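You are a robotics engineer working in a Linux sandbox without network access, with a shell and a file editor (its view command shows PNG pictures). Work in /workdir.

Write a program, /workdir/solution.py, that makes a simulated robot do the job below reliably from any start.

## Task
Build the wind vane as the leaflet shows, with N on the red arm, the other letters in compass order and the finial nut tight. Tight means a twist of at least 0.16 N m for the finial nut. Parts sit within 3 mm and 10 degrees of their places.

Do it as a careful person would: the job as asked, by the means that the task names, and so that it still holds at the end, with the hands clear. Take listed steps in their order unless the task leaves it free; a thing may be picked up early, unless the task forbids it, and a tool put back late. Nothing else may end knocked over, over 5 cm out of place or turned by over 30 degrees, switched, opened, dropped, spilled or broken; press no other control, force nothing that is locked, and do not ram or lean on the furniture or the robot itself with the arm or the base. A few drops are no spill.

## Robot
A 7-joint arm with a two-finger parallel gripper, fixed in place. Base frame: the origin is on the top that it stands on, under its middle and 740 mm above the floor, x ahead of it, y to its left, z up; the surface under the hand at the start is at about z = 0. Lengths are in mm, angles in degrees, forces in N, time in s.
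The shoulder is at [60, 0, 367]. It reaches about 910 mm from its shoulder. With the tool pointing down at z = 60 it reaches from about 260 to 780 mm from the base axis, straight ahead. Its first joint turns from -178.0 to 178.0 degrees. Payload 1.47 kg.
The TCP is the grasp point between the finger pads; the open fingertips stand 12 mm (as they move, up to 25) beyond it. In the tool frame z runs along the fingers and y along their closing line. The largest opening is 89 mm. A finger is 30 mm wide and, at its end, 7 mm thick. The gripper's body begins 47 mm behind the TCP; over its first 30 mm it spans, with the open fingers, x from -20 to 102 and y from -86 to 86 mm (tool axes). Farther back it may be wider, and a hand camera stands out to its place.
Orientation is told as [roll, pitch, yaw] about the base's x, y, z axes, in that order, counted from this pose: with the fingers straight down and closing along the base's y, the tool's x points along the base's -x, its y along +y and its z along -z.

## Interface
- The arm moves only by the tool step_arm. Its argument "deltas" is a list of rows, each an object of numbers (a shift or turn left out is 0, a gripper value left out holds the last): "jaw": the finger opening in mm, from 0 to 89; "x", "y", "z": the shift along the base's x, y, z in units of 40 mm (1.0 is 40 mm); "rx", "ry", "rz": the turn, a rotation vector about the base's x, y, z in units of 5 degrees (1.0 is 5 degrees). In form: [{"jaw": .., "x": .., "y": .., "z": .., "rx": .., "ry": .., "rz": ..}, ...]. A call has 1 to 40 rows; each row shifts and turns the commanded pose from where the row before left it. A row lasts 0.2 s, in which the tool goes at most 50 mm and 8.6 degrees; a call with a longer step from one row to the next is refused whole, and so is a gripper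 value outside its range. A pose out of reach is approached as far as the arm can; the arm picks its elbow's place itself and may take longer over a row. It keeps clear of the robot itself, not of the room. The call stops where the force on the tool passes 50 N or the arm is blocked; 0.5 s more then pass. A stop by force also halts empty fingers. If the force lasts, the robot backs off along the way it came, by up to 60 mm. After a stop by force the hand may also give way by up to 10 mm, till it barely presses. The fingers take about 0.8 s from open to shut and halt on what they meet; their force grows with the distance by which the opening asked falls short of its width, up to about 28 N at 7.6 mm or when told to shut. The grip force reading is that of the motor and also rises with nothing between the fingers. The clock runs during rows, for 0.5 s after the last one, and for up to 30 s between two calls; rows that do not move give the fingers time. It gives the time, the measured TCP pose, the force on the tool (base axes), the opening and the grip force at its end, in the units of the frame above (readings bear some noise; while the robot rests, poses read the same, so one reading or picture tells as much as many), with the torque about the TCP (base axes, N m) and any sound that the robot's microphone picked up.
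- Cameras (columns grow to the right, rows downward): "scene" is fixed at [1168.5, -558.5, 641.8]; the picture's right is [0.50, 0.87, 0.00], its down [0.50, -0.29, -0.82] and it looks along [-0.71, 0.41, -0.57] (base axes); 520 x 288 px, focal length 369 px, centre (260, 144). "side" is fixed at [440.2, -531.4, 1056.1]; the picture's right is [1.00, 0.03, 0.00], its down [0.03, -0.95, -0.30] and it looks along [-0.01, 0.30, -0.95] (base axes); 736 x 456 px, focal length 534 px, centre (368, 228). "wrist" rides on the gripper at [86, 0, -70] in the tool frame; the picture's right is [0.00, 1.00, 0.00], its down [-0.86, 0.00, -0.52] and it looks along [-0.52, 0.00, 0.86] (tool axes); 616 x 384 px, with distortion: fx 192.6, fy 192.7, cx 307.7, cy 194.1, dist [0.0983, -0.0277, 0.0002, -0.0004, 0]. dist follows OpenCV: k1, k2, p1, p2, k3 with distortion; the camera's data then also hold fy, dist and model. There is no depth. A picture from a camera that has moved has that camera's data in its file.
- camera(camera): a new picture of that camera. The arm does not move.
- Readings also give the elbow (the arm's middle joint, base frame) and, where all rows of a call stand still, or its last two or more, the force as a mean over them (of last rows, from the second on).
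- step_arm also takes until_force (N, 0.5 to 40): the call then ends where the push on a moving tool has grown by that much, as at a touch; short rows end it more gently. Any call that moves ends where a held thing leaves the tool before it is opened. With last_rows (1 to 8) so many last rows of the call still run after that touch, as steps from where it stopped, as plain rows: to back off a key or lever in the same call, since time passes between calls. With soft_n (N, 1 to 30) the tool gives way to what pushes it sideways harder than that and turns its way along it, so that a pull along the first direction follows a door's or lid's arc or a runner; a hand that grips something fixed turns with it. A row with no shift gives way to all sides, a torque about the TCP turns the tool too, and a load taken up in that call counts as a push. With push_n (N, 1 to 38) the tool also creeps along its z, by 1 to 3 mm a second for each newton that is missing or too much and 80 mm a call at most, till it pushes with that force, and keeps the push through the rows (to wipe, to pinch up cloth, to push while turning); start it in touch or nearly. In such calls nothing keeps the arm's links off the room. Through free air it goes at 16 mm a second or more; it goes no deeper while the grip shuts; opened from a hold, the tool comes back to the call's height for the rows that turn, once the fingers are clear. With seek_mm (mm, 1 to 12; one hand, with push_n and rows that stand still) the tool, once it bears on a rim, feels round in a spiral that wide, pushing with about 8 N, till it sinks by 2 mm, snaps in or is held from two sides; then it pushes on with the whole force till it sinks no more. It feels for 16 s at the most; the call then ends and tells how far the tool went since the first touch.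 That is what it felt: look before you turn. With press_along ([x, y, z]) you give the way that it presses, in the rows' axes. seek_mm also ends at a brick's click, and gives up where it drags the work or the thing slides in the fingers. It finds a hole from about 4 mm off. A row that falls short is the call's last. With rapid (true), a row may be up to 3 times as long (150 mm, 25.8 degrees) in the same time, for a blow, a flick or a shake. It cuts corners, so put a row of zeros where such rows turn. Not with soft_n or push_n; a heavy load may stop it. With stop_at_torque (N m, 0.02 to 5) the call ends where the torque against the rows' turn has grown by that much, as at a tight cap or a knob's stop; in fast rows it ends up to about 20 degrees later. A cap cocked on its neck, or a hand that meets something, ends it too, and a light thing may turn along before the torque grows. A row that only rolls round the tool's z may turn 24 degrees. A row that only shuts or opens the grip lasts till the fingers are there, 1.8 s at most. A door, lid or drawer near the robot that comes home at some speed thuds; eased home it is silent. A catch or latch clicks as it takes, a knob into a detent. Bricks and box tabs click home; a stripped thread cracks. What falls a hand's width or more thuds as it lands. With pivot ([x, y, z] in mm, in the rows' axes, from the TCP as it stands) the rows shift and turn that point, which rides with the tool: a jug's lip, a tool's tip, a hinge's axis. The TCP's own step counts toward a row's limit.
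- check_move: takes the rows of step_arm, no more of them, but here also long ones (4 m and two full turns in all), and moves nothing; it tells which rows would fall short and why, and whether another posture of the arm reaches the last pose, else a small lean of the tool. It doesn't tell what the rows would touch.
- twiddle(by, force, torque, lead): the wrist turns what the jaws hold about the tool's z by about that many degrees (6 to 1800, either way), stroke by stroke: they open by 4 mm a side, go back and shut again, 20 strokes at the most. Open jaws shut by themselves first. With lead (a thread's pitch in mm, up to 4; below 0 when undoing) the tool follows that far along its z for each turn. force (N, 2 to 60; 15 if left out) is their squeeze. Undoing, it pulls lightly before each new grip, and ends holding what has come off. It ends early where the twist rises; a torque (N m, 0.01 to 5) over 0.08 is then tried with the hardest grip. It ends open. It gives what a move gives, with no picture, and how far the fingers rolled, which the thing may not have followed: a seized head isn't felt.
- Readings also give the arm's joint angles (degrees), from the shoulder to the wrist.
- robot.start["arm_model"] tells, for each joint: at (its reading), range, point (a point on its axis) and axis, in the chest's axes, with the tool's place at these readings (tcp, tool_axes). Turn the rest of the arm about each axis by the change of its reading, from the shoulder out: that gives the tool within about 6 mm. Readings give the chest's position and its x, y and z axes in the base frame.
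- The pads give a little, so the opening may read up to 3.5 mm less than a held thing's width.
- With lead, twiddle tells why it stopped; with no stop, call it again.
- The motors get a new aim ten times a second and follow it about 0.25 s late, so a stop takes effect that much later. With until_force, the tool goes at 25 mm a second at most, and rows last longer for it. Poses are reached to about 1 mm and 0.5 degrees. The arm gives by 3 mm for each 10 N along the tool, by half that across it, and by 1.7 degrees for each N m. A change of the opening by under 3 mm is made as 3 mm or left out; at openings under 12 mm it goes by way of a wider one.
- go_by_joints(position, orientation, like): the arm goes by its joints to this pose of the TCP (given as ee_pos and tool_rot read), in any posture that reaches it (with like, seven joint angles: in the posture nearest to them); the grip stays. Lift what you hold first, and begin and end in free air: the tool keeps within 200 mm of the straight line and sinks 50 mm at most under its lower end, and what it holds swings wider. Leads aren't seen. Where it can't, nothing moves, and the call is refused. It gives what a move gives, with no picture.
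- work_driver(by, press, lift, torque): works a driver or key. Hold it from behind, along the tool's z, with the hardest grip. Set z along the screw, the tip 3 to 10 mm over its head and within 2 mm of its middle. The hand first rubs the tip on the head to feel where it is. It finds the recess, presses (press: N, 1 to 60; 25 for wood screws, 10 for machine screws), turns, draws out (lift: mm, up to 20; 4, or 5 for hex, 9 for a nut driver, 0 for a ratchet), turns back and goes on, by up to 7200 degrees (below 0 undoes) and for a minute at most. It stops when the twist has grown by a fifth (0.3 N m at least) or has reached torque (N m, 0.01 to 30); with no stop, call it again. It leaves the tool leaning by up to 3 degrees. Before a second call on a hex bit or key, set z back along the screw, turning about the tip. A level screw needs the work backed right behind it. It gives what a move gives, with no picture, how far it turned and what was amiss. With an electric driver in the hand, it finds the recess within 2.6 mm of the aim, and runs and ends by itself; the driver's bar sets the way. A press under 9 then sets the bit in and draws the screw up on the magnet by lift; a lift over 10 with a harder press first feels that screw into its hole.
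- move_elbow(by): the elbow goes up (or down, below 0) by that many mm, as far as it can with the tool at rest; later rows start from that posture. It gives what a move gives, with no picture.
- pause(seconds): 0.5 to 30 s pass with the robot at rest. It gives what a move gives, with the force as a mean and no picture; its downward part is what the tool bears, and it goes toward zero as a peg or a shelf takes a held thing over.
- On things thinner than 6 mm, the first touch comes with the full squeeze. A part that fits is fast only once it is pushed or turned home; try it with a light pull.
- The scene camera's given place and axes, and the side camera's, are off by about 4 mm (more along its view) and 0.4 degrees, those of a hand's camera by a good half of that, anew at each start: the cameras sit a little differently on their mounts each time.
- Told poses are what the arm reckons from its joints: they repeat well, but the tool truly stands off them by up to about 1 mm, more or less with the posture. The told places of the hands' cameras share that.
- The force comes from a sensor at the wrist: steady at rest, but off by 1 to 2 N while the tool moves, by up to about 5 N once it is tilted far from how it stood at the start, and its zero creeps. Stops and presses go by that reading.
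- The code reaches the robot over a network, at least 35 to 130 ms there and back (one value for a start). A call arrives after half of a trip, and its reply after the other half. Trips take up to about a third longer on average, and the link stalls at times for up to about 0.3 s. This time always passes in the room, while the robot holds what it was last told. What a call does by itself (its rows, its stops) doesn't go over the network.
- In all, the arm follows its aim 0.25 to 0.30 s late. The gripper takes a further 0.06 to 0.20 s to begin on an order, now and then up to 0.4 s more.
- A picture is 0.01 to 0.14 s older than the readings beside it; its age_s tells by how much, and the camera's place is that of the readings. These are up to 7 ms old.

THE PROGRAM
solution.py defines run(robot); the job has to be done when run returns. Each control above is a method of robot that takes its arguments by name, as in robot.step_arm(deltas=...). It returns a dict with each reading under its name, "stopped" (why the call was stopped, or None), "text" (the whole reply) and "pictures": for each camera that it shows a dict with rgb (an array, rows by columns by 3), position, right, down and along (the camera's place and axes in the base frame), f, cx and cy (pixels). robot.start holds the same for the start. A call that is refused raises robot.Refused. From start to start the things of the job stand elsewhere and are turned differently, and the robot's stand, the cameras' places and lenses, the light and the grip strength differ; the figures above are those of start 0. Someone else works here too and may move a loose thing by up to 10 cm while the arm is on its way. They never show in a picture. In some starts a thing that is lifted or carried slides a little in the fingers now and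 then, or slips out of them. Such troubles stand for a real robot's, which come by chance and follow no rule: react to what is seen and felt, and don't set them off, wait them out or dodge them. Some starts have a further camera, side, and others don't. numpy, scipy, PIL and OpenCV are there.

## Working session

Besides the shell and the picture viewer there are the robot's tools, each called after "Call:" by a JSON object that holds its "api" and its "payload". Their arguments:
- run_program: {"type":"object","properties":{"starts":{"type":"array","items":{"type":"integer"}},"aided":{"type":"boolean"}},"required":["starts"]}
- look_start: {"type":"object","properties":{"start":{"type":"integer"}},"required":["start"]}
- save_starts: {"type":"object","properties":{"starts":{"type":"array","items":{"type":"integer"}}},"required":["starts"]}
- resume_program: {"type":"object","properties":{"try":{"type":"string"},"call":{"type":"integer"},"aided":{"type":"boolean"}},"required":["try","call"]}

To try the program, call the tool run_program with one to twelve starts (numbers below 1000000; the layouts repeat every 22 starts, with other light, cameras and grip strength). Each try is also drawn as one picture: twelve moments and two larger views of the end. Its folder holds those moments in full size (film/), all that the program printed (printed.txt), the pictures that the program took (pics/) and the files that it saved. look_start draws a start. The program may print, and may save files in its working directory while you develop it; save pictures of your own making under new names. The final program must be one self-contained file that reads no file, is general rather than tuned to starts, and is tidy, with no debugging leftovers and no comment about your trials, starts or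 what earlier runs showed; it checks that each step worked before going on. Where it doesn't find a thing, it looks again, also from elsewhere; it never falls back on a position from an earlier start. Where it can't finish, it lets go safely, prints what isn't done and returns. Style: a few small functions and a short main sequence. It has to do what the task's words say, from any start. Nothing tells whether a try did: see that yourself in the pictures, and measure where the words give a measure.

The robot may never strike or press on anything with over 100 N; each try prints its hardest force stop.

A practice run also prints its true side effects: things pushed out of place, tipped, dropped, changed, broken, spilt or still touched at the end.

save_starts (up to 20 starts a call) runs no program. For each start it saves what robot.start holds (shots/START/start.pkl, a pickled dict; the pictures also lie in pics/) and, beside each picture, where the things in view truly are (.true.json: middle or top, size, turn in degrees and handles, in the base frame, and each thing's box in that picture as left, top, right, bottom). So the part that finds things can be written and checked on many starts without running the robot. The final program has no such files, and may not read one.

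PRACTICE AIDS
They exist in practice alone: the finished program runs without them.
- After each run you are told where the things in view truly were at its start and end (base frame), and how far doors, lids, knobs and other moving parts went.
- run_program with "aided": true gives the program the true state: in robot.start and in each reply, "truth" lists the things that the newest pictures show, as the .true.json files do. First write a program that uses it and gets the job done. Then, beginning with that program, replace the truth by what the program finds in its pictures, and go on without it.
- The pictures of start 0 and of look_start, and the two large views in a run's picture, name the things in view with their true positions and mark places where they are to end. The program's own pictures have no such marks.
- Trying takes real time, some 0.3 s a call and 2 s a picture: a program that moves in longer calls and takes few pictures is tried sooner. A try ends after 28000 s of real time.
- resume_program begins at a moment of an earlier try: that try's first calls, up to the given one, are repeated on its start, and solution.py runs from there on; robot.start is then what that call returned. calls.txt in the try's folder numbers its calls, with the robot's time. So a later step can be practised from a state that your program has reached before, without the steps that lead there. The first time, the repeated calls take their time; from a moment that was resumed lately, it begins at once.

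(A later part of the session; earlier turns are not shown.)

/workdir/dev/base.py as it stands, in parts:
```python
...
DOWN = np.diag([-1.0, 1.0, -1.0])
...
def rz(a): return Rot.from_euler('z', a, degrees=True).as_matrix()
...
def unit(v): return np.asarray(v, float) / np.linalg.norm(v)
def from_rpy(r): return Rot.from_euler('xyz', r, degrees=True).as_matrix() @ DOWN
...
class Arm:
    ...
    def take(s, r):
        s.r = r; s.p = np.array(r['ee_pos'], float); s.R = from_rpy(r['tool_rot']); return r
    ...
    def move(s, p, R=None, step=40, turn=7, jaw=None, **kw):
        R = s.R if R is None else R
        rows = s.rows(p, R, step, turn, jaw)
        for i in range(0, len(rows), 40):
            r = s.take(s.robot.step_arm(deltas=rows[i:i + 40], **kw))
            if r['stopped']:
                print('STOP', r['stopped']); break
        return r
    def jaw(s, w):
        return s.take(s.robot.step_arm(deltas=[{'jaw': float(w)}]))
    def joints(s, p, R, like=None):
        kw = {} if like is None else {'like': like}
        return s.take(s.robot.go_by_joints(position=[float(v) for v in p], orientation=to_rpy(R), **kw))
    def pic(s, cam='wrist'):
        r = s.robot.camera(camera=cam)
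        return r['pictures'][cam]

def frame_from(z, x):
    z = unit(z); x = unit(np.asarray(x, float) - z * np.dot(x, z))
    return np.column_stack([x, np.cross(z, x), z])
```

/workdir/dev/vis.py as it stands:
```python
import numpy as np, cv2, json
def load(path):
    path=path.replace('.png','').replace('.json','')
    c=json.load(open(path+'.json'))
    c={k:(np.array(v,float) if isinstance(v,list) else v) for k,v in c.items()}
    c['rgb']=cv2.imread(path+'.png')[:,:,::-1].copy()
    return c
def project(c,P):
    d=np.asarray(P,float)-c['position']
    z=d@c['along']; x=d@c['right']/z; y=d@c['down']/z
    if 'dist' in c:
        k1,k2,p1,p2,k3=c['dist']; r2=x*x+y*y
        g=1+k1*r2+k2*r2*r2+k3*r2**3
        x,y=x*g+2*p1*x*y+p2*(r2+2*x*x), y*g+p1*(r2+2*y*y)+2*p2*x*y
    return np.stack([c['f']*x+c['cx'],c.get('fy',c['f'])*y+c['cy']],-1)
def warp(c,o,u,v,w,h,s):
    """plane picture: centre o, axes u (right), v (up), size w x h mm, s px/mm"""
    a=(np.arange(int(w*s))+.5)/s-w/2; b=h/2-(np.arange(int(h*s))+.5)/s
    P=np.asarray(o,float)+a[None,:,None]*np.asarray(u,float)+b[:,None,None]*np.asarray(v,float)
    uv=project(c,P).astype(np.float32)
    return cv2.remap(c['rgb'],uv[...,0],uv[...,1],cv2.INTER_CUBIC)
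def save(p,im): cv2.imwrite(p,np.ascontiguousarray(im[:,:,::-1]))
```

View /workdir/dev/m.png

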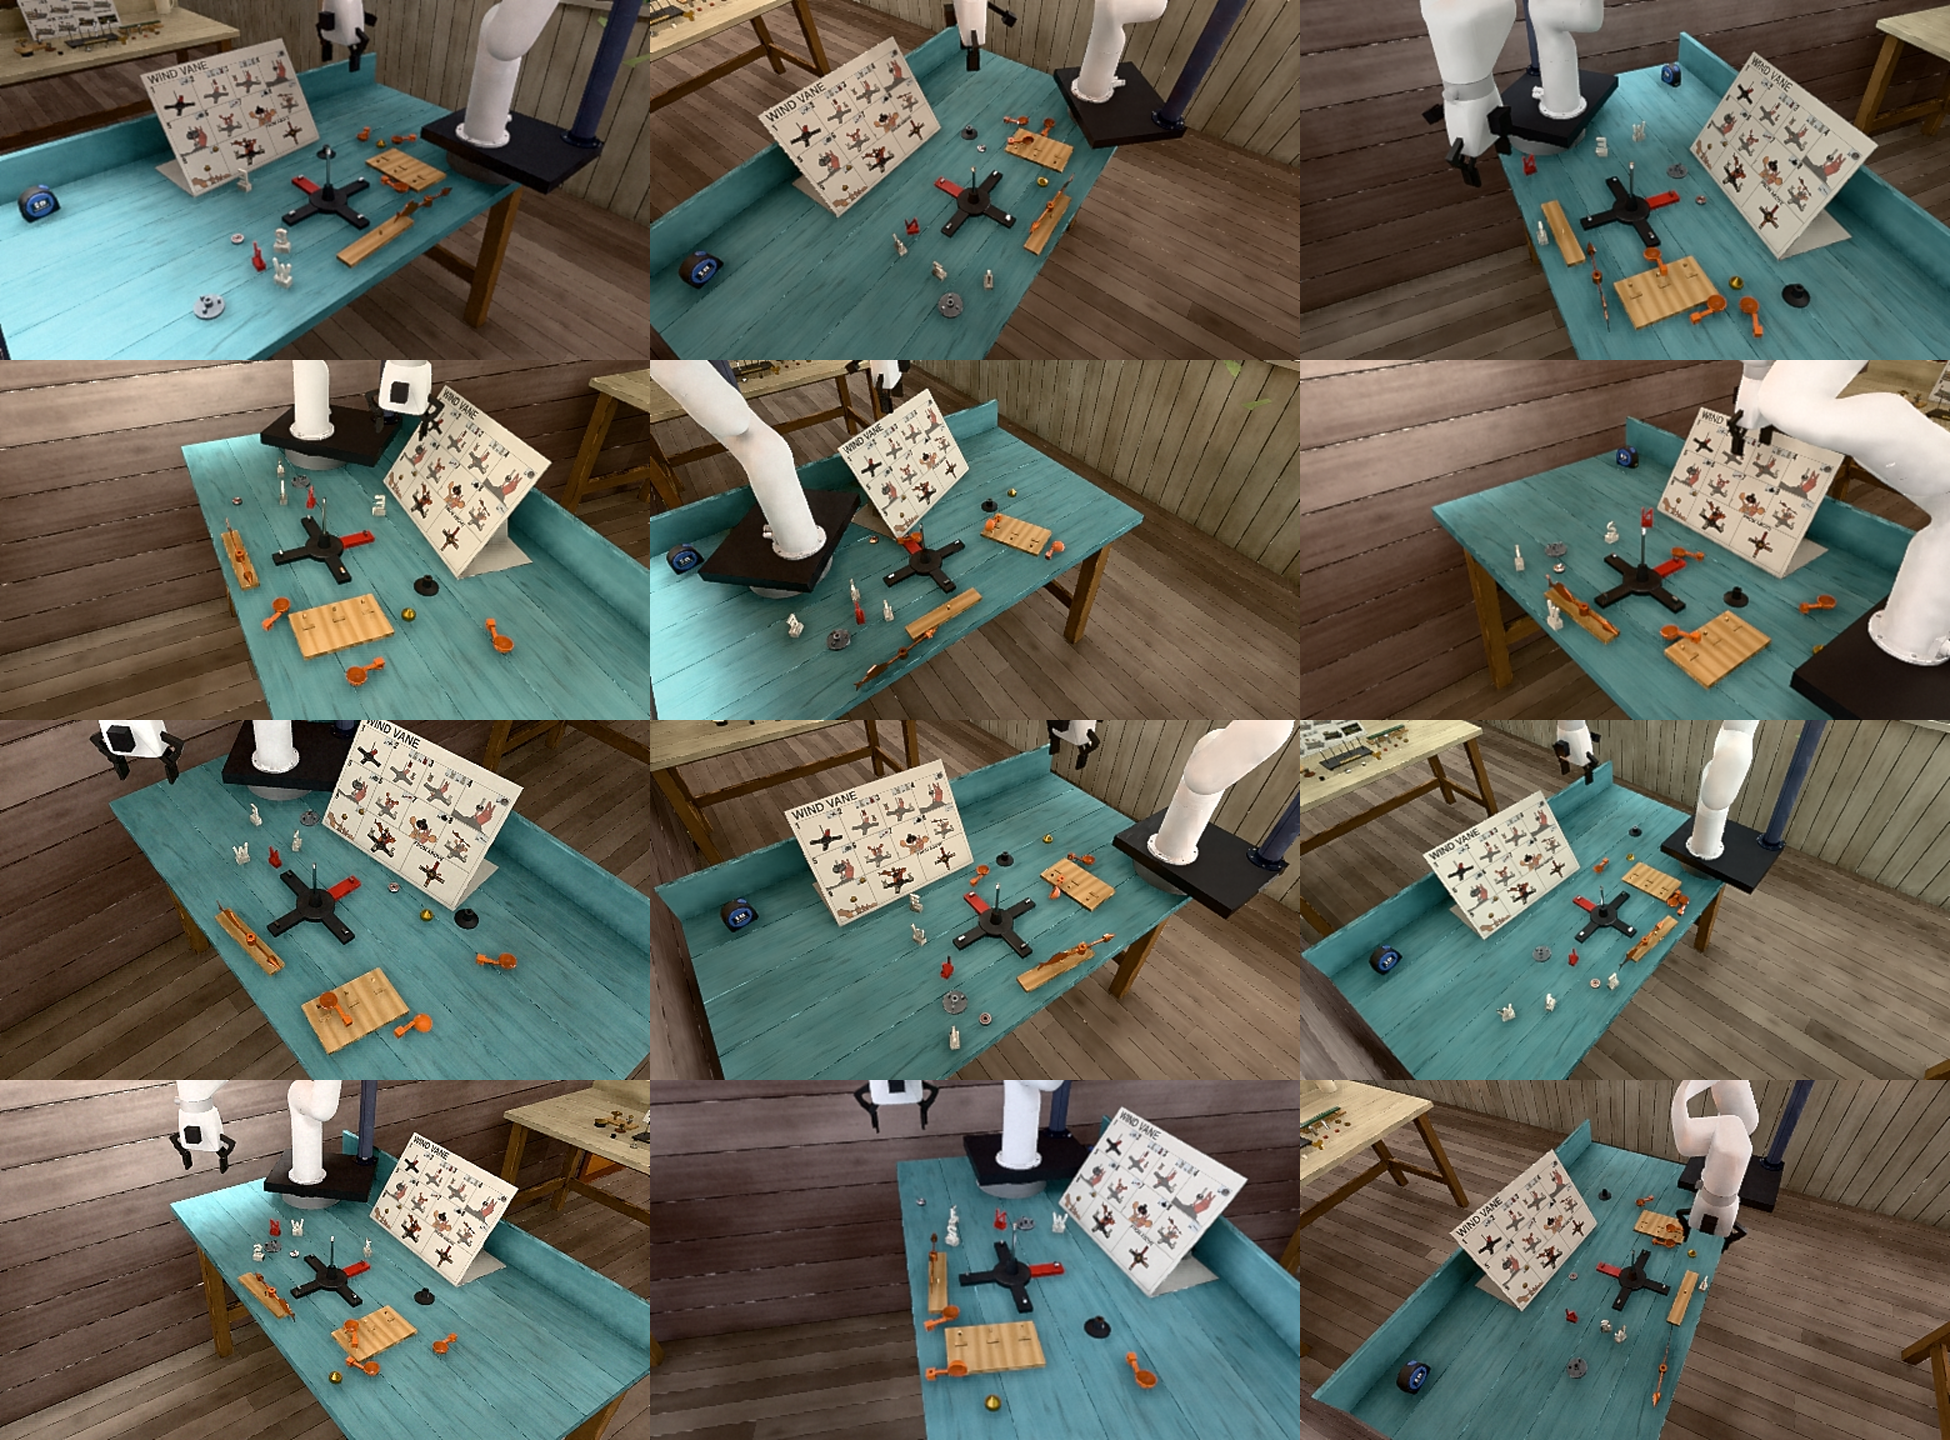

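View /workdir/dev/m2.png

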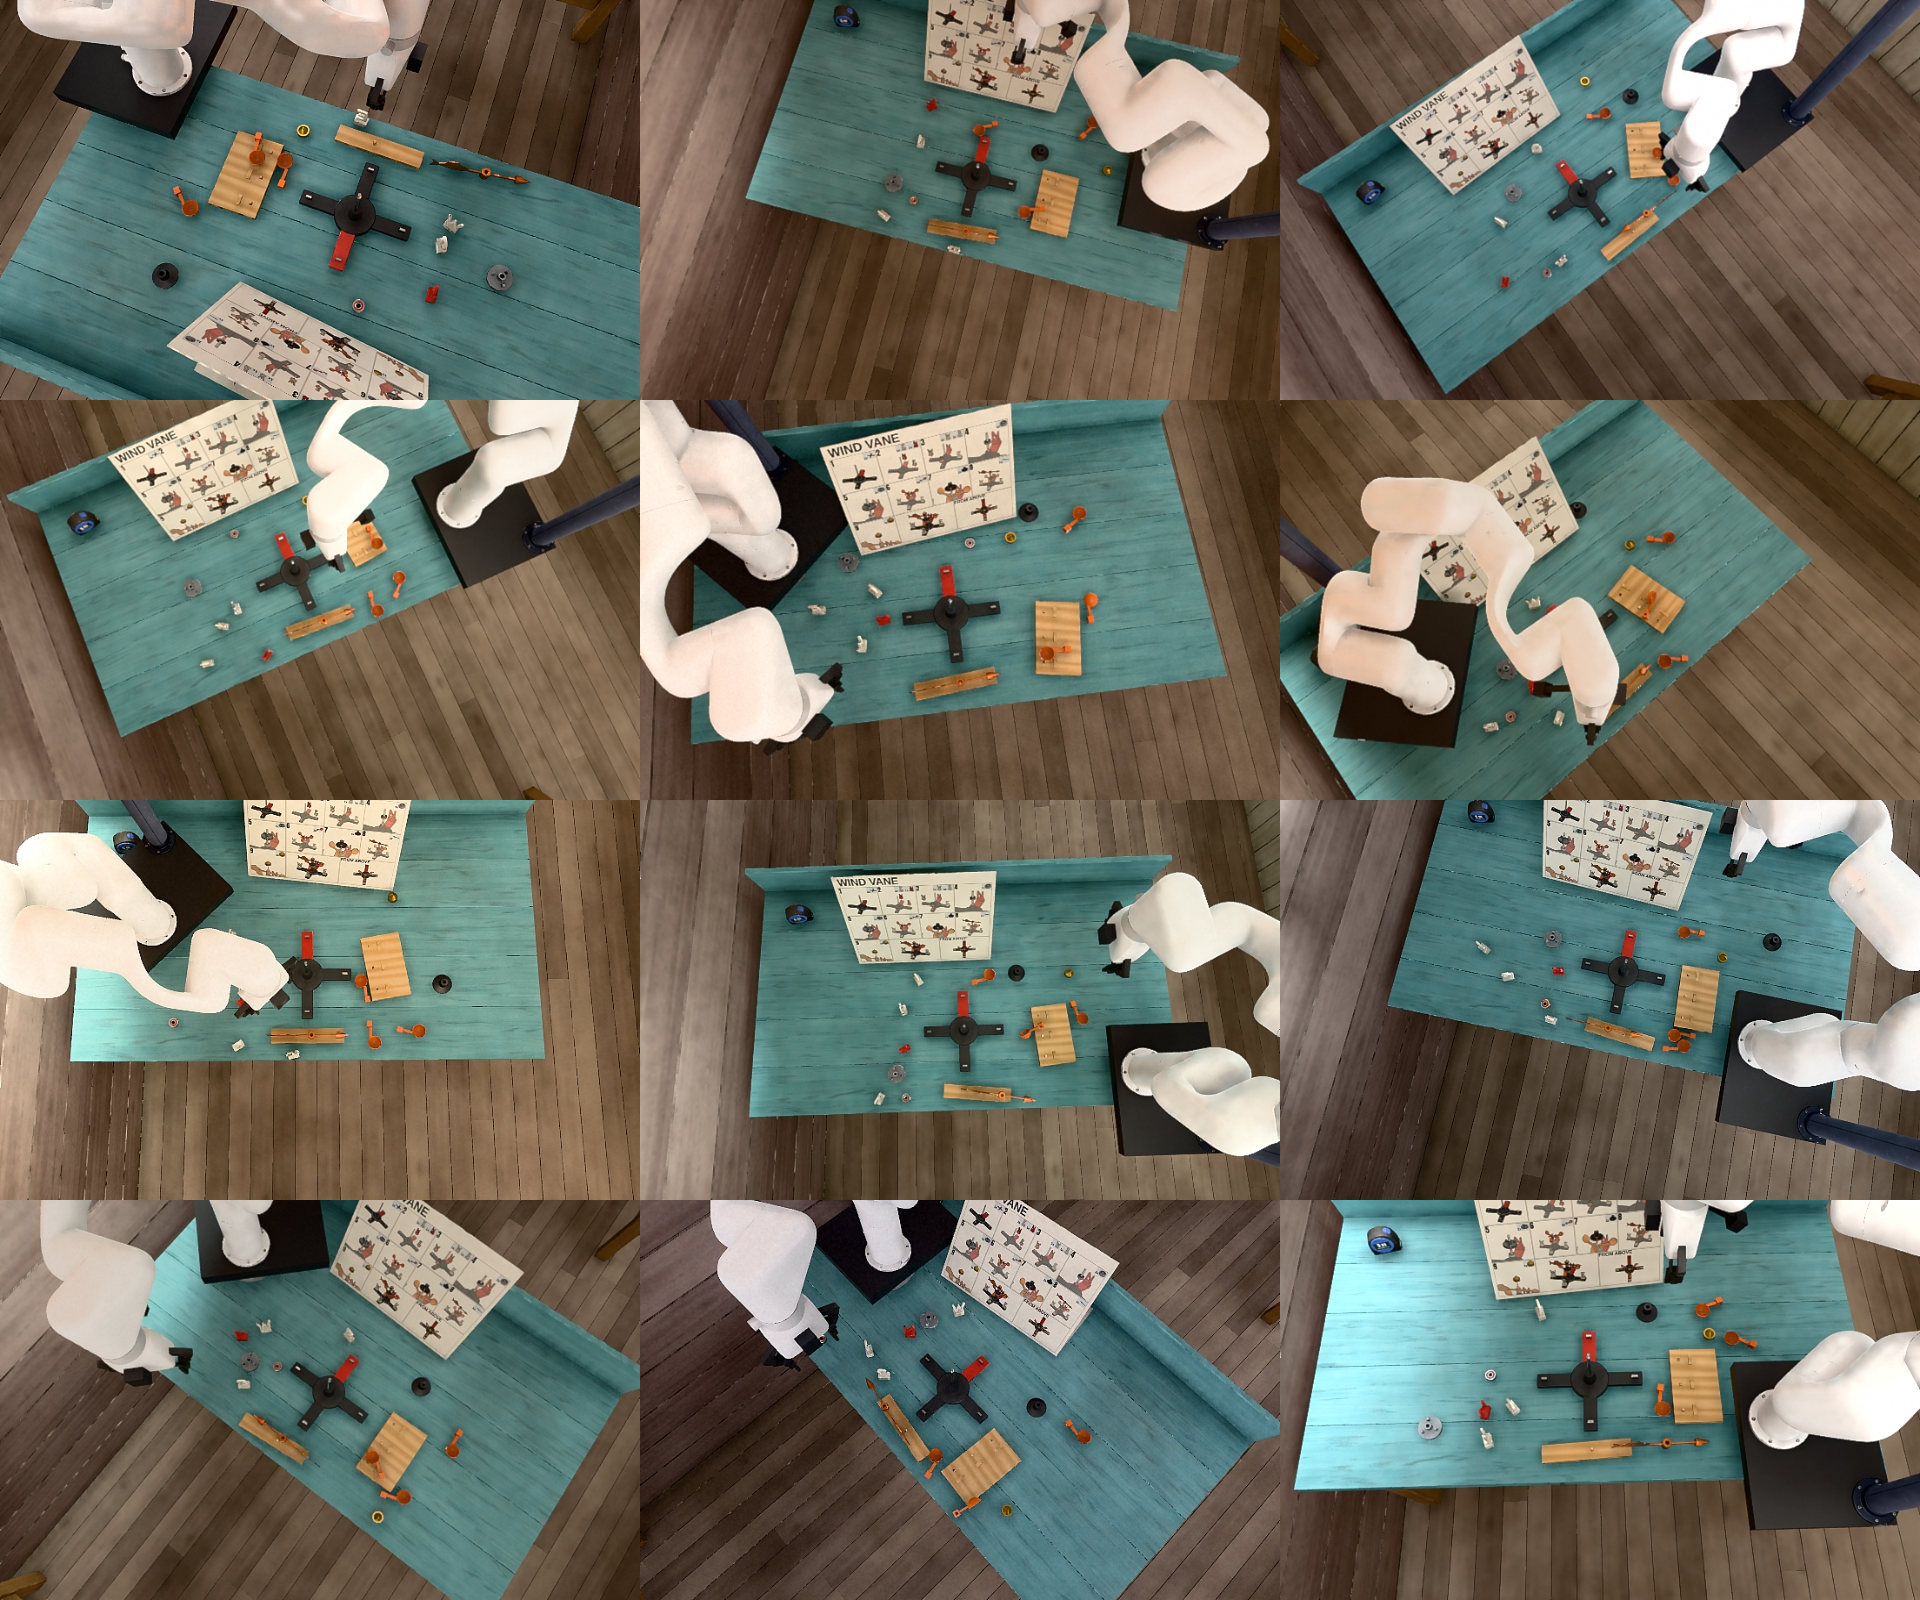

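```bash
cd /workdir
python3 -c "
import json
for s in [0,22,1,23]:
    d={}
    for c in ['side','scene','wrist']:
        t=json.load(open(f'shots/{s}/pics/000_{c}.true.json'))
        for th in t['things']: d[(th['name'],tuple(th['centre']))]=th
    print(s,[(k[0][:6],k[1][:2],v['yaw']) for k,v in sorted(d.items())][:6])
"
cat > dev/e1.py <<'EOF'
def run(robot):
    a = Arm(robot)
    a.move([520, 40, 60], DOWN)
    for w in [89, 70, 50, 35, 20, 10, 0]:
        a.jaw(w)
        a.move([520, 40, 34], DOWN)
        r = a.move([520, 40, 0], DOWN, step=1.0, until_force=3)
        r2 = a.take(robot.pause(seconds=0.5))
        print(w, r['ee_pos'], r['wrist_force'], r['stopped'], r2['ee_pos'], r2['wrist_force'], r2['gripper_width'], r2['gripper_force'])
        a.move([520, 40, 45], DOWN)
        a.pic()
    a.move([520, -40, 400], DOWN)
    s = robot.start['pictures']['side']
    P = s['position'] + 330 * s['along'] + 80 * s['right']
    for x in [-s['along'], s['down']]:
        R = frame_from(s['right'], x)
        try:
            r = a.joints(P, R)
        except Exception as e:
            print(e); continue
        print(r['text'])
        for w in [89, 45, 20, 0]:
            r = a.jaw(w); p = a.pic('side'); print(w, r['ee_pos'], r['tool_rot'], r['gripper_width'])
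EOF
cat dev/base.py dev/e1.py > solution.py
```

```text
0 [('ball b', (88.0, -290.0), -33.0), ('compas', (450.0, -115.0), 0.0), ('cup bo', (655.0, -204.0), -4.0), ('cup hu', (249.0, -26.0), -86.0), ('east l', (208.0, -215.0), 151.0), ('finial', (779.0, -233.0), 165.0)]
22 [('ball b', (88.0, -291.0), -33.0), ('compas', (450.0, -115.0), 0.0), ('cup hu', (249.0, -26.0), -86.0), ('east l', (208.0, -215.0), 151.0), ('finial', (779.0, -233.0), 165.0), ('fish v', (380.0, -289.0), 172.0)]
1 [('ball b', (683.0, -153.0), -101.0), ('compas', (450.0, -135.0), -180.0), ('cup bo', (205.0, -115.0), -180.0), ('cup hu', (814.0, -30.0), -111.0), ('east l', (568.0, -313.0), -72.0), ('finial', (159.0, -244.0), -176.0)]
23 [('ball b', (683.0, -153.0), -101.0), ('compas', (450.0, -135.0), -180.0), ('cup bo', (205.0, -115.0), -180.0), ('cup hu', (814.0, -30.0), -111.0), ('east l', (568.0, -313.0), -72.0), ('finial', (159.0, -244.0), -176.0)]
```

Call:
{"api": "run_program", "payload": {"starts": [0]}}

```text
start 0: the program ran to its end; ended at 77 s after 62 calls; force stops 0; side effects: none; picture: runs/005_start0/film.png
truly, at the start (base frame, mm): north letter middle [248.0, -95.0, 27.0], turned -136.0 degrees; east letter middle [208.0, -215.0, 27.0], turned 151.0 degrees; south letter middle [294.0, -231.0, 27.0], turned 45.0 degrees; west letter middle [290.0, 54.0, 27.0], turned 64.0 degrees; ball bearing middle [88.0, -290.0, 5.0], turned -33.0 degrees; cup hub middle [249.0, -26.0, 11.0], turned -86.0 degrees; wind scoop middle [561.0, -293.0, 9.0], turned 103.0 degrees; wind scoop middle [703.0, -302.0, 25.0], turned 78.0 degrees; wind scoop middle [765.0, 49.0, 9.0], turned -12.0 degrees; hub cover middle [643.0, 15.0, 15.0], turned -147.0 degrees; fish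 vane middle [380.0, -289.0, 32.0], turned 172.0 degrees; finial nut middle [779.0, -233.0, 14.0], turned 165.0 degrees; compass cross middle [450.0, -115.0, 73.0], turned 0.0 degrees; leaflet middle [355.0, 225.0, 133.0], turned 9.0 degrees; cup board middle [655.0, -204.0, 10.0], turned -4.0 degrees; vane rest middle [441.0, -286.0, 12.0], turned -7.0 degrees
truly, at the end (base frame, mm): north letter middle [248.0, -95.0, 27.0], turned -136.0 degrees; east letter middle [208.0, -215.0, 27.0], turned 151.0 degrees; south letter middle [294.0, -231.0, 27.0], turned 45.0 degrees; west letter middle [290.0, 54.0, 27.0], turned 64.0 degrees; ball bearing middle [88.0, -290.0, 5.0], turned -33.0 degrees; cup hub middle [249.0, -26.0, 11.0], turned -86.0 degrees; wind scoop middle [561.0, -293.0, 9.0], turned 103.0 degrees; wind scoop middle [703.0, -302.0, 25.0], turned 78.0 degrees; wind scoop middle [765.0, 49.0, 9.0], turned -12.0 degrees; hub cover middle [643.0, 15.0, 15.0], turned -147.0 degrees; fish vane middle [380.0, -289.0, 32.0], turned 172.0 degrees; finial nut middle [779.0, -233.0, 14.0], turned 165.0 degrees
-0.2, 0.2] stopped in row 12: the force on the tool changed by as much as was asked; the commanded pose now lies on the row's line, as far along as the tool got [520.1, 39.9, 24.9] [0.3, -0.2, 0.2] 34.6 0.1
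STOP stopped in row 11: the force on the tool changed by as much as was asked; the commanded pose now lies on the row's line, as far along as the tool got
20 [519.8, 40.5, 25.5] [-0.4, -0.2, 0.4] stopped in row 11: the force on the tool changed by as much as was asked; the commanded pose now lies on the row's line, as far along as the tool got [519.8, 40.5, 25.5] [-0.2, -0.1, 0.3] 19.9 0.0
STOP stopped in row 11: the force on the tool changed by as much as was asked; the commanded pose now lies on the row's line, as far along as the tool got
10 [520.2, 40.6, 25.4] [-0.1, -0.2, 0.2] stopped in row 11: the force on the tool changed by as much as was asked; the commanded pose now lies on the row's line, as far along as the tool got [520.1, 40.6, 25.4] [0.0, 0.0, 0.1] 10.1 0.0
STOP stopped in row 12: the force on the tool changed by as much as was asked; the commanded pose now lies on the row's line, as far along as the tool got
0 [520.7, 39.9, 24.5] [0.0, 0.0, 0.4] stopped in row 12: the force on the tool changed by as much as was asked; the commanded pose now lies on the row's line, as far along as the tool got [520.8, 39.9, 24.5] [0.2, 0.0, 0.2] 0.0 22.7
clock: 61.4
ee_pos: [516.5, -429.2, 742.1]
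tool_rot: [-90.3, 72.4, 91.3]
wrist_force: [-0.2, 0.9, 0.4]
moment: [-0.01, -0.05, -0.25]
gripper_width: 0.0
gripper_force: 22.7
joint angles: [-78.2, 4.7, 19.7, 84.3, 87.8, 60.2, -71.0]
elbow: [92.0, -68.0, 654.9]
chest position: [0.1, -0.0, 367.0]
chest axes: [[1.0, 0.0, 0.0], [0.0, 1.0, 0.0], [0.0, 0.0, 1.0]]
89 [516.9, -429.2, 741.9] [-90.4, 72.4, 91.3] 88.9
45 [516.9, -429.1, 741.9] [-90.4, 72.4, 91.3] 45.5
20 [516.9, -429.1, 741.8] [-90.4, 72.4, 91.3] 19.6
0 [516.9, -429.1, 741.8] [-90.4, 72.4, 91.3] 0.0
clock: 70.2
ee_pos: [517.2, -429.2, 741.7]
tool_rot: [-90.0, -17.6, 91.7]
wrist_force: [0.0, 0.8, 0.6]
moment: [-0.01, -0.01, -0.24]
gripper_width: 0.0
gripper_force: 22.6
joint angles: [-75.2, 4.8, 16.5, 84.2, 88.0, 60.5, 19.0]
elbow: [92.9, -67.9, 654.9]
chest position: [0.1, -0.0, 367.0]
chest axes: [[1.0, 0.0, 0.0], [0.0, 1.0, 0.0], [0.0, 0.0, 1.0]]
89 [517.2, -429.3, 741.6] [-90.0, -17.6, 91.7] 88.9
45 [517.2, -429.3, 741.5] [-90.0, -17.6, 91.7] 45.1
20 [517.2, -429.2, 741.5] [-90.0, -17.6, 91.7] 20.3
0 [517.2, -429.2, 741.5] [-90.0, -17.6, 91.7] 0.0
```

```bash
cd /workdir; grep -v STOP runs/005_start0/printed.txt | head -7 | sed 's/stopped in.*got//'; python3 -c "
import sys,glob; sys.path.insert(0,'dev')
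from vis import *
from base import *
fs=sorted(glob.glob('runs/005_start0/pics/*side.png'))[1:]
ims=[]
for i in [0,2,4,6]:
    c=load(fs[i])
    P,R=([516.9,-429.2,741.9],from_rpy([-90.4,72.4,91.3])) if i<4 else ([517.2,-429.3,741.6],from_rpy([-90,-17.6,91.7]))
    u=R[:,2]; v=R[:,1] if i<4 else R[:,0]
    im=warp(c,np.array(P)-u*100,u,v,300,240,3).copy()
    for z in range(-240,41,20):
        x=int((z+250)*3); cv2.line(im,(x,0),(x,720),(0,255,0) if z else (255,0,255),1); cv2.putText(im,str(z),(x,12),0,.4,(255,255,0))
    for y in range(-100,101,20):
        x=int((120-y)*3); cv2.line(im,(0,x),(900,x),(0,255,0) if y else (255,0,255),1); cv2.putText(im,str(y),(0,x),0,.4,(255,255,0))
    ims.append(im)
save('dev/m.png',np.vstack([np.hstack(ims[:2]),np.hstack(ims[2:])]))
"
```

```text
89 [520.9, 40.3, 12.6] [-0.2, -0.2, 0.5]  [521.0, 40.3, 12.6] [-0.1, -0.1, 0.2] 88.9 0.3
70 [520.7, 39.6, 18.8] [0.1, -0.1, 0.2]  [520.7, 39.6, 18.8] [0.1, 0.0, 0.0] 70.0 0.3
50 [520.2, 40.3, 23.1] [0.1, -0.1, 0.1]  [520.2, 40.4, 23.1] [0.0, -0.1, 0.0] 50.0 0.0
35 [520.1, 39.9, 24.9] [0.3, -0.2, 0.2]  [520.1, 39.9, 24.9] [0.3, -0.2, 0.2] 34.6 0.1
20 [519.8, 40.5, 25.5] [-0.4, -0.2, 0.4]  [519.8, 40.5, 25.5] [-0.2, -0.1, 0.3] 19.9 0.0
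10 [520.2, 40.6, 25.4] [-0.1, -0.2, 0.2]  [520.1, 40.6, 25.4] [0.0, 0.0, 0.1] 10.1 0.0
0 [520.7, 39.9, 24.5] [0.0, 0.0, 0.4]  [520.8, 39.9, 24.5] [0.2, 0.0, 0.2] 0.0 22.7
```

View /workdir/dev/m.png

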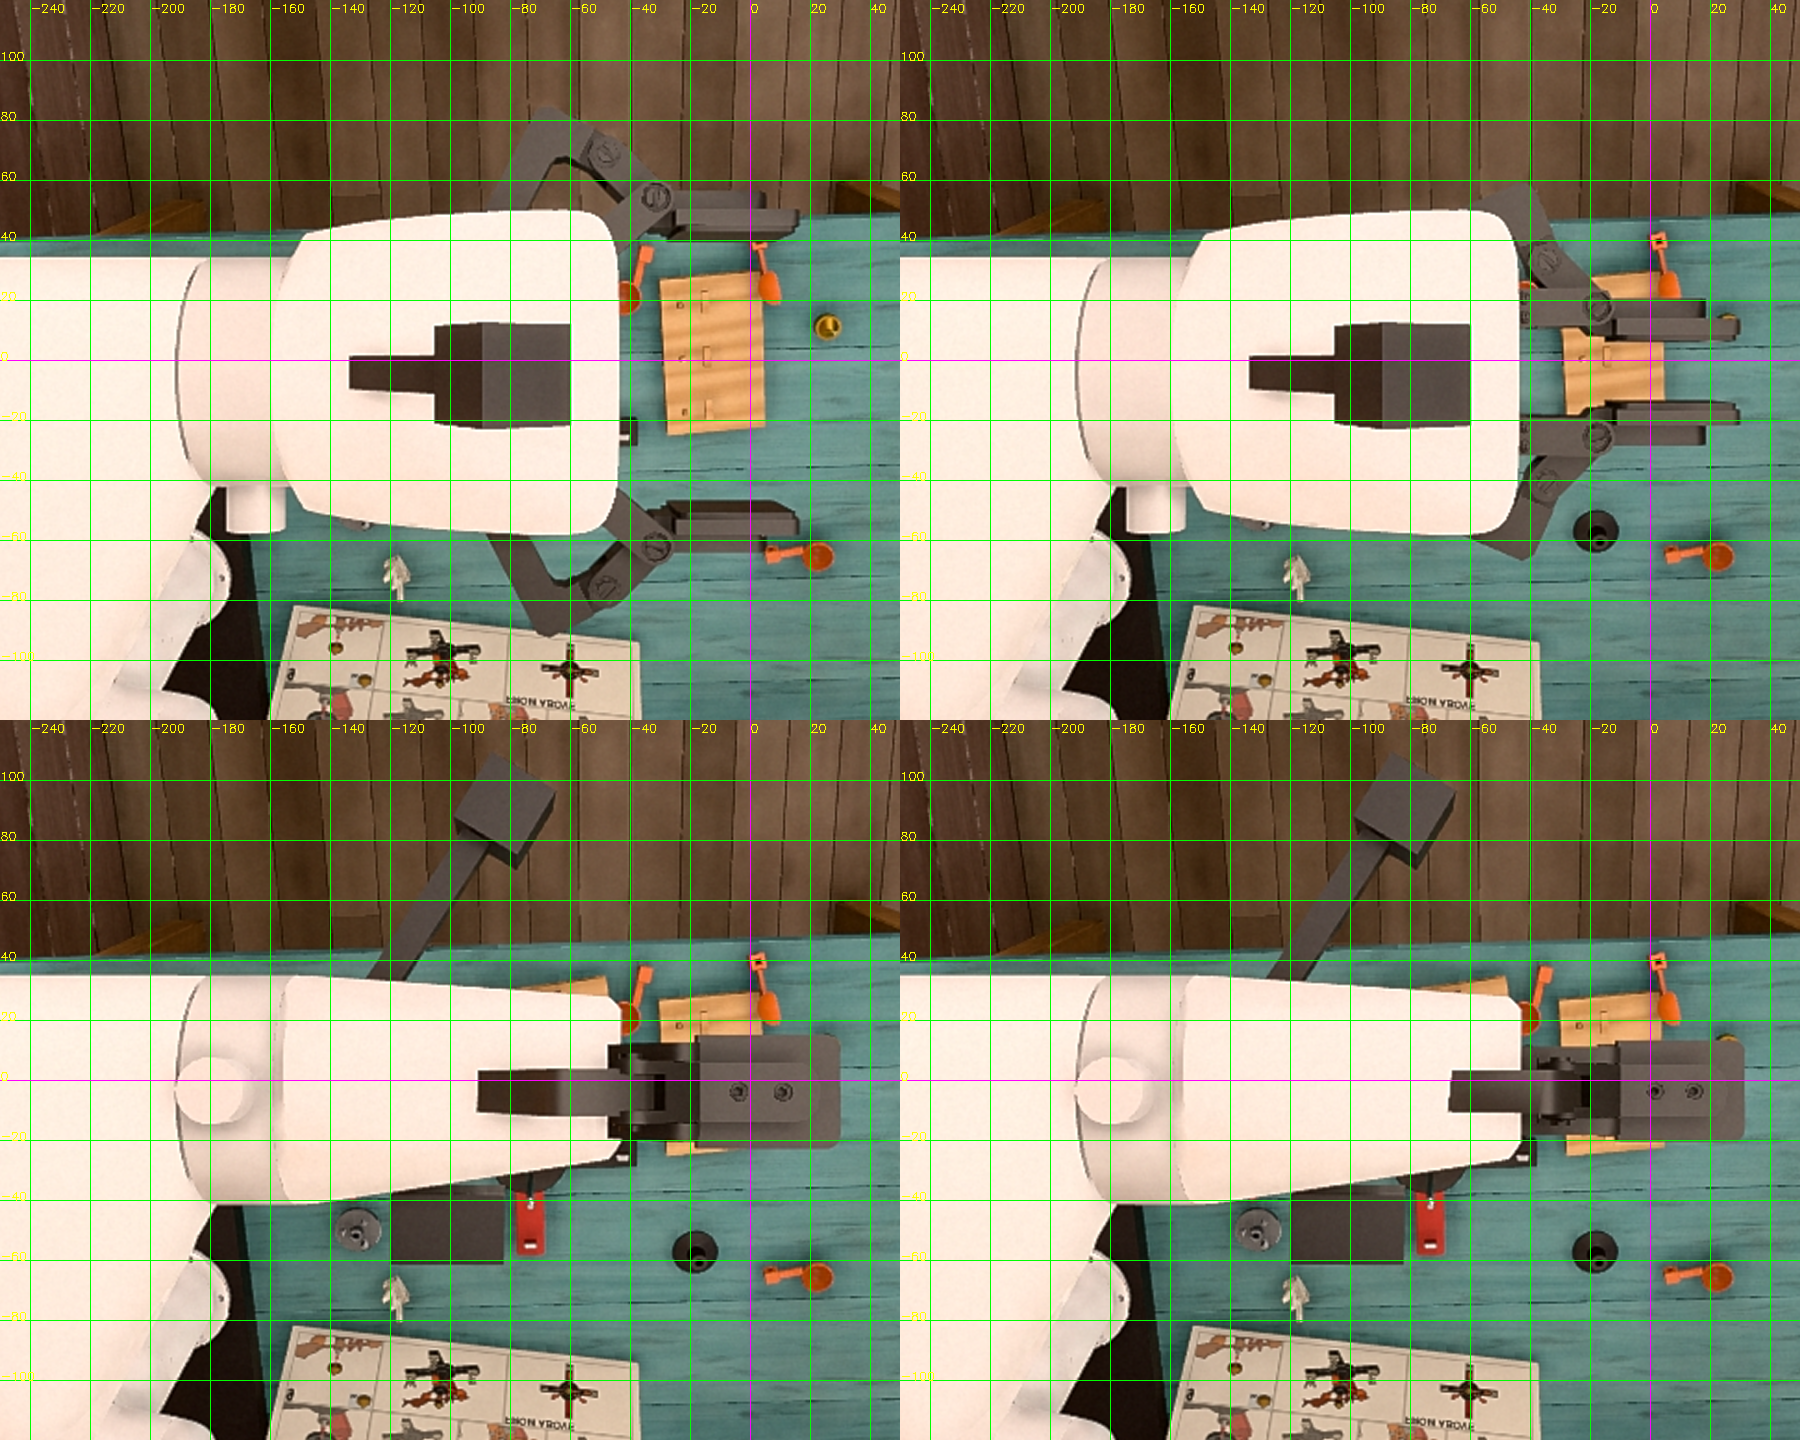

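```bash
cd /workdir
python3 -c "
import pickle,numpy as np
for s in range(24):
    st=pickle.load(open(f'shots/{s}/start.pkl','rb'))
    c=st['pictures']['side']; w=st['pictures']['wrist']; sc=st['pictures']['scene']
    print(s,c['position'],c['f'],int(np.linalg.norm(c['position']+130*c['along']-[60,0,367])),'|',w['f'],w['cx'],w['cy'],w['dist'][:2],'|',sc['f'],st['joint angles'])
"
```

```text
0 [ 440.2 -531.4 1056.1] 534.4 839 | 192.6 307.7 194.1 [ 0.0983 -0.0277] | 369.4 [-71.9, 42.3, 86.2, 120.2, -47.4, 65.7, -142.8]
1 [ 535.9   96.6 1084.3] 429.5 755 | 192.6 307.7 194.1 [ 0.0983 -0.0277] | 361.6 [-54.4, -17.7, 5.8, 144.2, 2.2, 53.4, 129.8]
2 [ 937.8 -156.  1397.7] 573.7 1245 | 192.6 307.7 194.1 [ 0.0983 -0.0277] | 334.1 [81.6, -40.8, -63.3, 131.8, -37.6, 73.4, -142.5]
3 [ 388.5  305.9 1321.9] 626.4 936 | 192.6 307.7 194.1 [ 0.0983 -0.0277] | 293.7 [-102.3, -54.1, 69.2, 127.4, 49.9, 82.7, 125.9]
4 [209.1 412.3 999.5] 604.0 668 | 192.6 307.7 194.1 [ 0.0983 -0.0277] | 288.2 [88.8, -36.2, -68.2, 130.3, -36.0, 69.2, -140.4]
5 [ 165.7 -687.5 1381.1] 581.4 1108 | 192.6 307.7 194.1 [ 0.0983 -0.0277] | 395.6 [-74.2, -20.5, 4.5, 149.7, 2.0, 50.8, 108.8]
6 [ 243.7 -571.3 1070.8] 509.5 809 | 192.6 307.7 194.1 [ 0.0983 -0.0277] | 374.9 [-77.0, 2.4, -1.3, 126.5, 0.1, 51.0, 101.6]
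7 [ 880.6   98.1 1069. ] 575.2 970 | 192.6 307.7 194.1 [ 0.0983 -0.0277] | 268.1 [38.7, -15.0, 5.9, 135.9, 1.7, 59.2, -136.4]
8 [ 887.9  124.6 1086.5] 514.3 992 | 192.6 307.7 194.1 [ 0.0983 -0.0277] | 383.1 [51.0, -12.9, 5.6, 143.9, 1.6, 48.8, -124.6]
9 [ 755.8  292.2 1004.3] 448.2 876 | 192.6 307.7 194.1 [ 0.0983 -0.0277] | 388.7 [-0.6, -6.2, -37.7, 120.1, -4.0, 64.7, 143.8]
10 [ 374.3 -341.  1382.9] 617.8 994 | 192.6 307.7 194.1 [ 0.0983 -0.0277] | 393.0 [-102.7, -54.2, 70.3, 128.4, 50.6, 81.4, 125.5]
11 [ 518.3   63.1 1135.5] 472.7 785 | 192.6 307.7 194.1 [ 0.0983 -0.0277] | 322.8 [51.7, -20.7, 7.2, 134.8, 3.0, 65.7, -122.5]
12 [ 585.7 -447.2 1061.9] 587.2 869 | 192.6 307.7 194.1 [ 0.0983 -0.0277] | 265.3 [-69.8, 30.9, 82.9, 122.6, -36.5, 58.9, -147.1]
13 [ 536.8  415.2 1101.6] 430.3 869 | 192.6 307.7 194.1 [ 0.0983 -0.0277] | 395.6 [-120.0, -57.7, 83.6, 116.3, 58.2, 81.2, 124.3]
14 [ 718.5  281.2 1392.5] 530.9 1133 | 192.6 307.7 194.1 [ 0.0983 -0.0277] | 275.9 [64.6, -32.9, -36.5, 141.9, -20.4, 66.9, -138.9]
15 [ 571.7  182.9 1148.6] 444.2 843 | 192.6 307.7 194.1 [ 0.0983 -0.0277] | 395.6 [81.9, -41.4, -75.7, 133.7, -44.3, 66.3, -148.0]
16 [ 6.3700e+02 -7.0000e-01  1.1066e+03] 514.0 829 | 192.6 307.7 194.1 [ 0.0983 -0.0277] | 386.6 [-57.6, -13.5, 33.4, 130.7, 8.4, 60.8, 150.9]
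17 [ 484.2 -197.2 1336.3] 600.2 957 | 192.6 307.7 194.1 [ 0.0983 -0.0277] | 369.4 [82.7, 60.5, -113.6, 125.0, 53.0, 90.2, 131.3]
18 [ 682.9    7.3 1407.1] 587.2 1096 | 192.6 307.7 194.1 [ 0.0983 -0.0277] | 374.9 [88.7, -35.9, -68.4, 130.6, -35.8, 68.7, -140.6]
19 [ 561.2  -43.9 1064.1] 394.8 760 | 192.6 307.7 194.1 [ 0.0983 -0.0277] | 313.6 [-68.0, -26.0, 4.3, 148.5, 2.3, 57.5, 114.6]
20 [ 464.9  125.2 1179.9] 471.9 804 | 192.6 307.7 194.1 [ 0.0983 -0.0277] | 291.6 [-64.3, -9.0, 3.8, 124.1, 0.7, 64.9, 119.2]
21 [ 699.4  113.  1034.6] 442.1 825 | 192.6 307.7 194.1 [ 0.0983 -0.0277] | 395.6 [-43.4, -8.3, 18.3, 130.2, 3.1, 57.7, 152.9]
22 [ 721.8 -339.8 1062.3] 465.6 908 | 192.6 307.7 194.1 [ 0.0983 -0.0277] | 359.4 [-62.8, -13.2, 5.7, 133.0, 1.5, 60.1, 122.0]
23 [ 436.   273.5 1038.2] 544.4 703 | 192.6 307.7 194.1 [ 0.0983 -0.0277] | 297.5 [-50.4, -27.2, 5.0, 140.9, 2.5, 66.3, 133.1]
```

```bash
cd /workdir; cat >> dev/base.py <<'EOF'

def tip(w): return 25.4 - 55 + np.sqrt(55 ** 2 - ((w - 18) / 2) ** 2)
EOF
cat > dev/e1.py <<'EOF'
def show(a, robot, name, log, dist=130, ahead=25):
    s = robot.start['pictures']['side']
    P = s['position'] + dist * s['along']
    z = unit(np.cross(s['along'], np.cross([0.3, 1, 0], s['along'])))
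    a.move([a.p[0], a.p[1], 330])
    R = frame_from(z, s['along'])
    r = a.joints(P - z * ahead, R)
    lim = r.get("joints allow a turn about the tool's z of")
    for ang in [0, 45, 90, -45, -90]:
        a.move(P - z * ahead, R @ rz(ang)); a.move(P - z * ahead, R @ rz(ang))
        log.append((name, 'side', a.p.copy(), a.R.copy(), a.pic('side')))
    log.append((name, 'wrist', a.p.copy(), a.R.copy(), a.pic('wrist')))
    R2 = frame_from(-s['along'], -z)
    a.move(P - z * ahead, R)
    a.move(P + 40 * s['along'], R)
    a.joints(P + 40 * s['along'], R2)
    a.move(P + s['along'] * ahead, R2)
    log.append((name, 'under', a.p.copy(), a.R.copy(), a.pic('side')))
    a.move(P + 60 * s['along'], R2)

def run(robot):
    a = Arm(robot); log = []
    jobs = [('bearing', [425, 101], 0, 5, 26, 0), ('cover', [452, 27], 0, 22, 20, 0), ('nut', [284, 262], 45, 6, 28, 0),
            ('scoop', [290 + 27 * np.cos(np.radians(146)) * -1, -3 - 27 * np.sin(np.radians(146))], 146 - 180, 8, 16, 0),
            ('S', [491, 523], -99 + 180, 45, 6, 0), ('vane', [287, 347], 42, 28, 20, 0)]
    for name, xy, yaw, z, w, _ in jobs:
        R = rz(yaw) @ DOWN
        a.joints([*xy, 330], R)
        a.jaw(w + 22)
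        for h in [200, 110]:
            a.move([*xy, h], R); log.append((name, 'over', a.p.copy(), a.R.copy(), a.pic()))
        zz = max(z + tip(w), tip(w) + 2)
        a.move([*xy, zz + 25], R); log.append((name, 'over', a.p.copy(), a.R.copy(), a.pic()))
        a.move([*xy, zz], R, step=10, until_force=5)
        r = a.jaw(0); print(name, r['gripper_width'], r['gripper_force'], r['ee_pos'], r['wrist_force'])
        p0 = a.p.copy()
        log.append((name, 'grip', a.p.copy(), a.R.copy(), a.pic()))
        a.move(p0 + [0, 0, 40], R, step=15)
        r = a.take(robot.pause(seconds=1)); print('weight', r['wrist_force'], r['moment'])
        try:
            show(a, robot, name, log, 130 if name != 'vane' else 230)
        except Exception as e:
            print(e)
        a.joints([*xy, 330], R)
        a.move(p0 + [0, 0, 10], R); a.move(p0 + [0, 0, -2], R, step=3, until_force=3)
        a.jaw(w + 22); a.move([*xy, 330], R)
        pickle.dump(log, open('log.pkl', 'wb'))
EOF
cat dev/base.py dev/e1.py > solution.py
```

```text
(no output)
```

Call:
{"api": "run_program", "payload": {"starts": [4], "aided": true}}

```text
start 4: the program ran to its end; ended at 211 s after 158 calls; force stops 0; side effects: none; picture: runs/006_start4/film.png
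truly, at the start (base frame, mm): north letter middle [650.0, 354.0, 27.0], turned 2.0 degrees; east letter middle [598.0, 483.0, 27.0], turned 133.0 degrees; south letter middle [491.0, 523.0, 27.0], turned -99.0 degrees; west letter middle [684.0, 401.0, 27.0], turned -60.0 degrees; ball bearing middle [425.0, 101.0, 5.0], turned 6.0 degrees; cup hub middle [582.0, 558.0, 11.0], turned 114.0 degrees; wind scoop middle [290.0, -3.0, 9.0], turned 146.0 degrees; wind scoop middle [306.0, 102.0, 30.0], turned 170.0 degrees; wind scoop middle [208.0, 45.0, 9.0], turned -137.0 degrees; hub cover middle [452.0, 27.0, 15.0], turned -79.0 degrees; fish vane middle [287.0, 347.0, 32.0], turned 42.0 degrees; finial nut middle [284.0, 262.0, 14.0], turned 68.0 degrees; cup board middle [256.0, 134.0, 10.0], turned -128.0 degrees; leaflet middle [755.0, 64.0, 133.0], turned -136.0 degrees; compass cross middle [484.0, 293.0, 73.0], turned -135.0 degrees
truly, at the end (base frame, mm): north letter middle [650.0, 354.0, 27.0], turned 2.0 degrees; east letter middle [598.0, 483.0, 27.0], turned 133.0 degrees; south letter middle [491.0, 522.0, 27.0], turned -99.0 degrees; west letter middle [684.0, 401.0, 27.0], turned -60.0 degrees; ball bearing middle [425.0, 102.0, 5.0], turned 10.0 degrees; cup hub middle [582.0, 558.0, 11.0], turned 114.0 degrees; wind scoop middle [332.0, -110.0, 9.0], turned -178.0 degrees; wind scoop middle [306.0, 102.0, 30.0], turned 170.0 degrees; wind scoop middle [208.0, 45.0, 9.0], turned -137.0 degrees; hub cover middle [451.0, 26.0, 15.0], turned -75.0 degrees; fish vane middle [287.0, 347.0, 32.0], turned 42.0 degrees; finial nut middle [285.0, 261.0, 14.0], turned 67.0 degrees; vane rest middle [306.0, 389.0, 12.0], turned -133.0 degrees; compass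 cross middle [484.0, 293.0, 73.0], turned -135.0 degrees; cup board middle [256.0, 134.0, 10.0], turned -128.0 degrees
bearing 25.7 27.4 [424.8, 101.6, 30.9] [0.1, 0.5, 0.2]
weight [0.1, 0.2, -0.2] [-0.03, 0.01, -0.01]
it found no way there; nothing moved
STOP stopped in row 5: the force on the tool changed by as much as was asked; the commanded pose now lies on the row's line, as far along as the tool got
cover 19.1 28.1 [452.4, 26.8, 48.0] [0.0, 0.3, 0.1]
weight [0.0, -0.1, -0.1] [0.0, -0.01, -0.01]
it found no way there; nothing moved
STOP stopped in row 4: the force on the tool changed by as much as was asked; the commanded pose now lies on the row's line, as far along as the tool got
nut 28.1 28.0 [284.7, 262.5, 31.5] [0.4, 0.4, 0.3]
weight [0.1, 0.2, -0.7] [-0.02, 0.02, -0.01]
it found no way there; nothing moved
STOP stopped in row 4: the force on the tool changed by as much as was asked; the commanded pose now lies on the row's line, as far along as the tool got
scoop 13.9 28.0 [312.2, -18.0, 33.4] [0.3, 0.4, 0.5]
weight [0.3, 0.0, -0.1] [-0.01, 0.04, -0.01]
STOP stopped in row 5: the held thing left the tool; the commanded pose is now the measured one
it found no way there; nothing moved
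S 5.3 25.7 [491.0, 523.6, 69.8] [0.3, 0.0, 0.4]
weight [0.6, -0.1, -0.2] [0.02, 0.1, 0.0]
it found no way there; nothing moved
STOP stopped in row 5: the force on the tool changed by as much as was asked; the commanded pose now lies on the row's line, as far along as the tool got
vane 20.1 27.8 [286.8, 347.1, 53.1] [0.5, 0.0, 0.0]
weight [-0.1, 0.2, -1.4] [-0.04, -0.01, 0.0]
it found no way there; nothing moved
STOP stopped in row 4: the force on the tool changed by as much as was asked; the commanded pose now lies on the row's line, as far along as the tool got
```

```bash
cd /workdir; python3 -c "
import sys,glob,pickle; sys.path.insert(0,'dev')
from vis import *
log=pickle.load(open('runs/006_start4/log.pkl','rb'))
rows=[]
for k in range(6):
    ims=[log[k*4+j][4]['rgb'][130:380,183:433] for j in (2,3)]
    rows.append(np.vstack([cv2.resize(i,None,fx=2.5,fy=2.5,interpolation=cv2.INTER_CUBIC) for i in ims]))
save('dev/m.png',np.hstack(rows[:3])); save('dev/m2.png',np.hstack(rows[3:]))
"; sed -n 72,90p runs/006_start4/calls.txt
```

```text
72 93.4 s go_by_joints
73 94.2 s step_arm
74 95.1 s step_arm
75 95.3 s camera
76 97.3 s step_arm
77 98.2 s step_arm
78 98.3 s camera
79 100.0 s step_arm
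80 100.9 s step_arm
81 101.0 s camera
82 104.9 s step_arm
83 105.7 s step_arm
84 105.9 s camera
85 108.0 s step_arm
86 108.8 s step_arm
87 108.9 s camera
88 109.0 s camera
89 112.3 s step_arm
90 113.4 s step_arm
```

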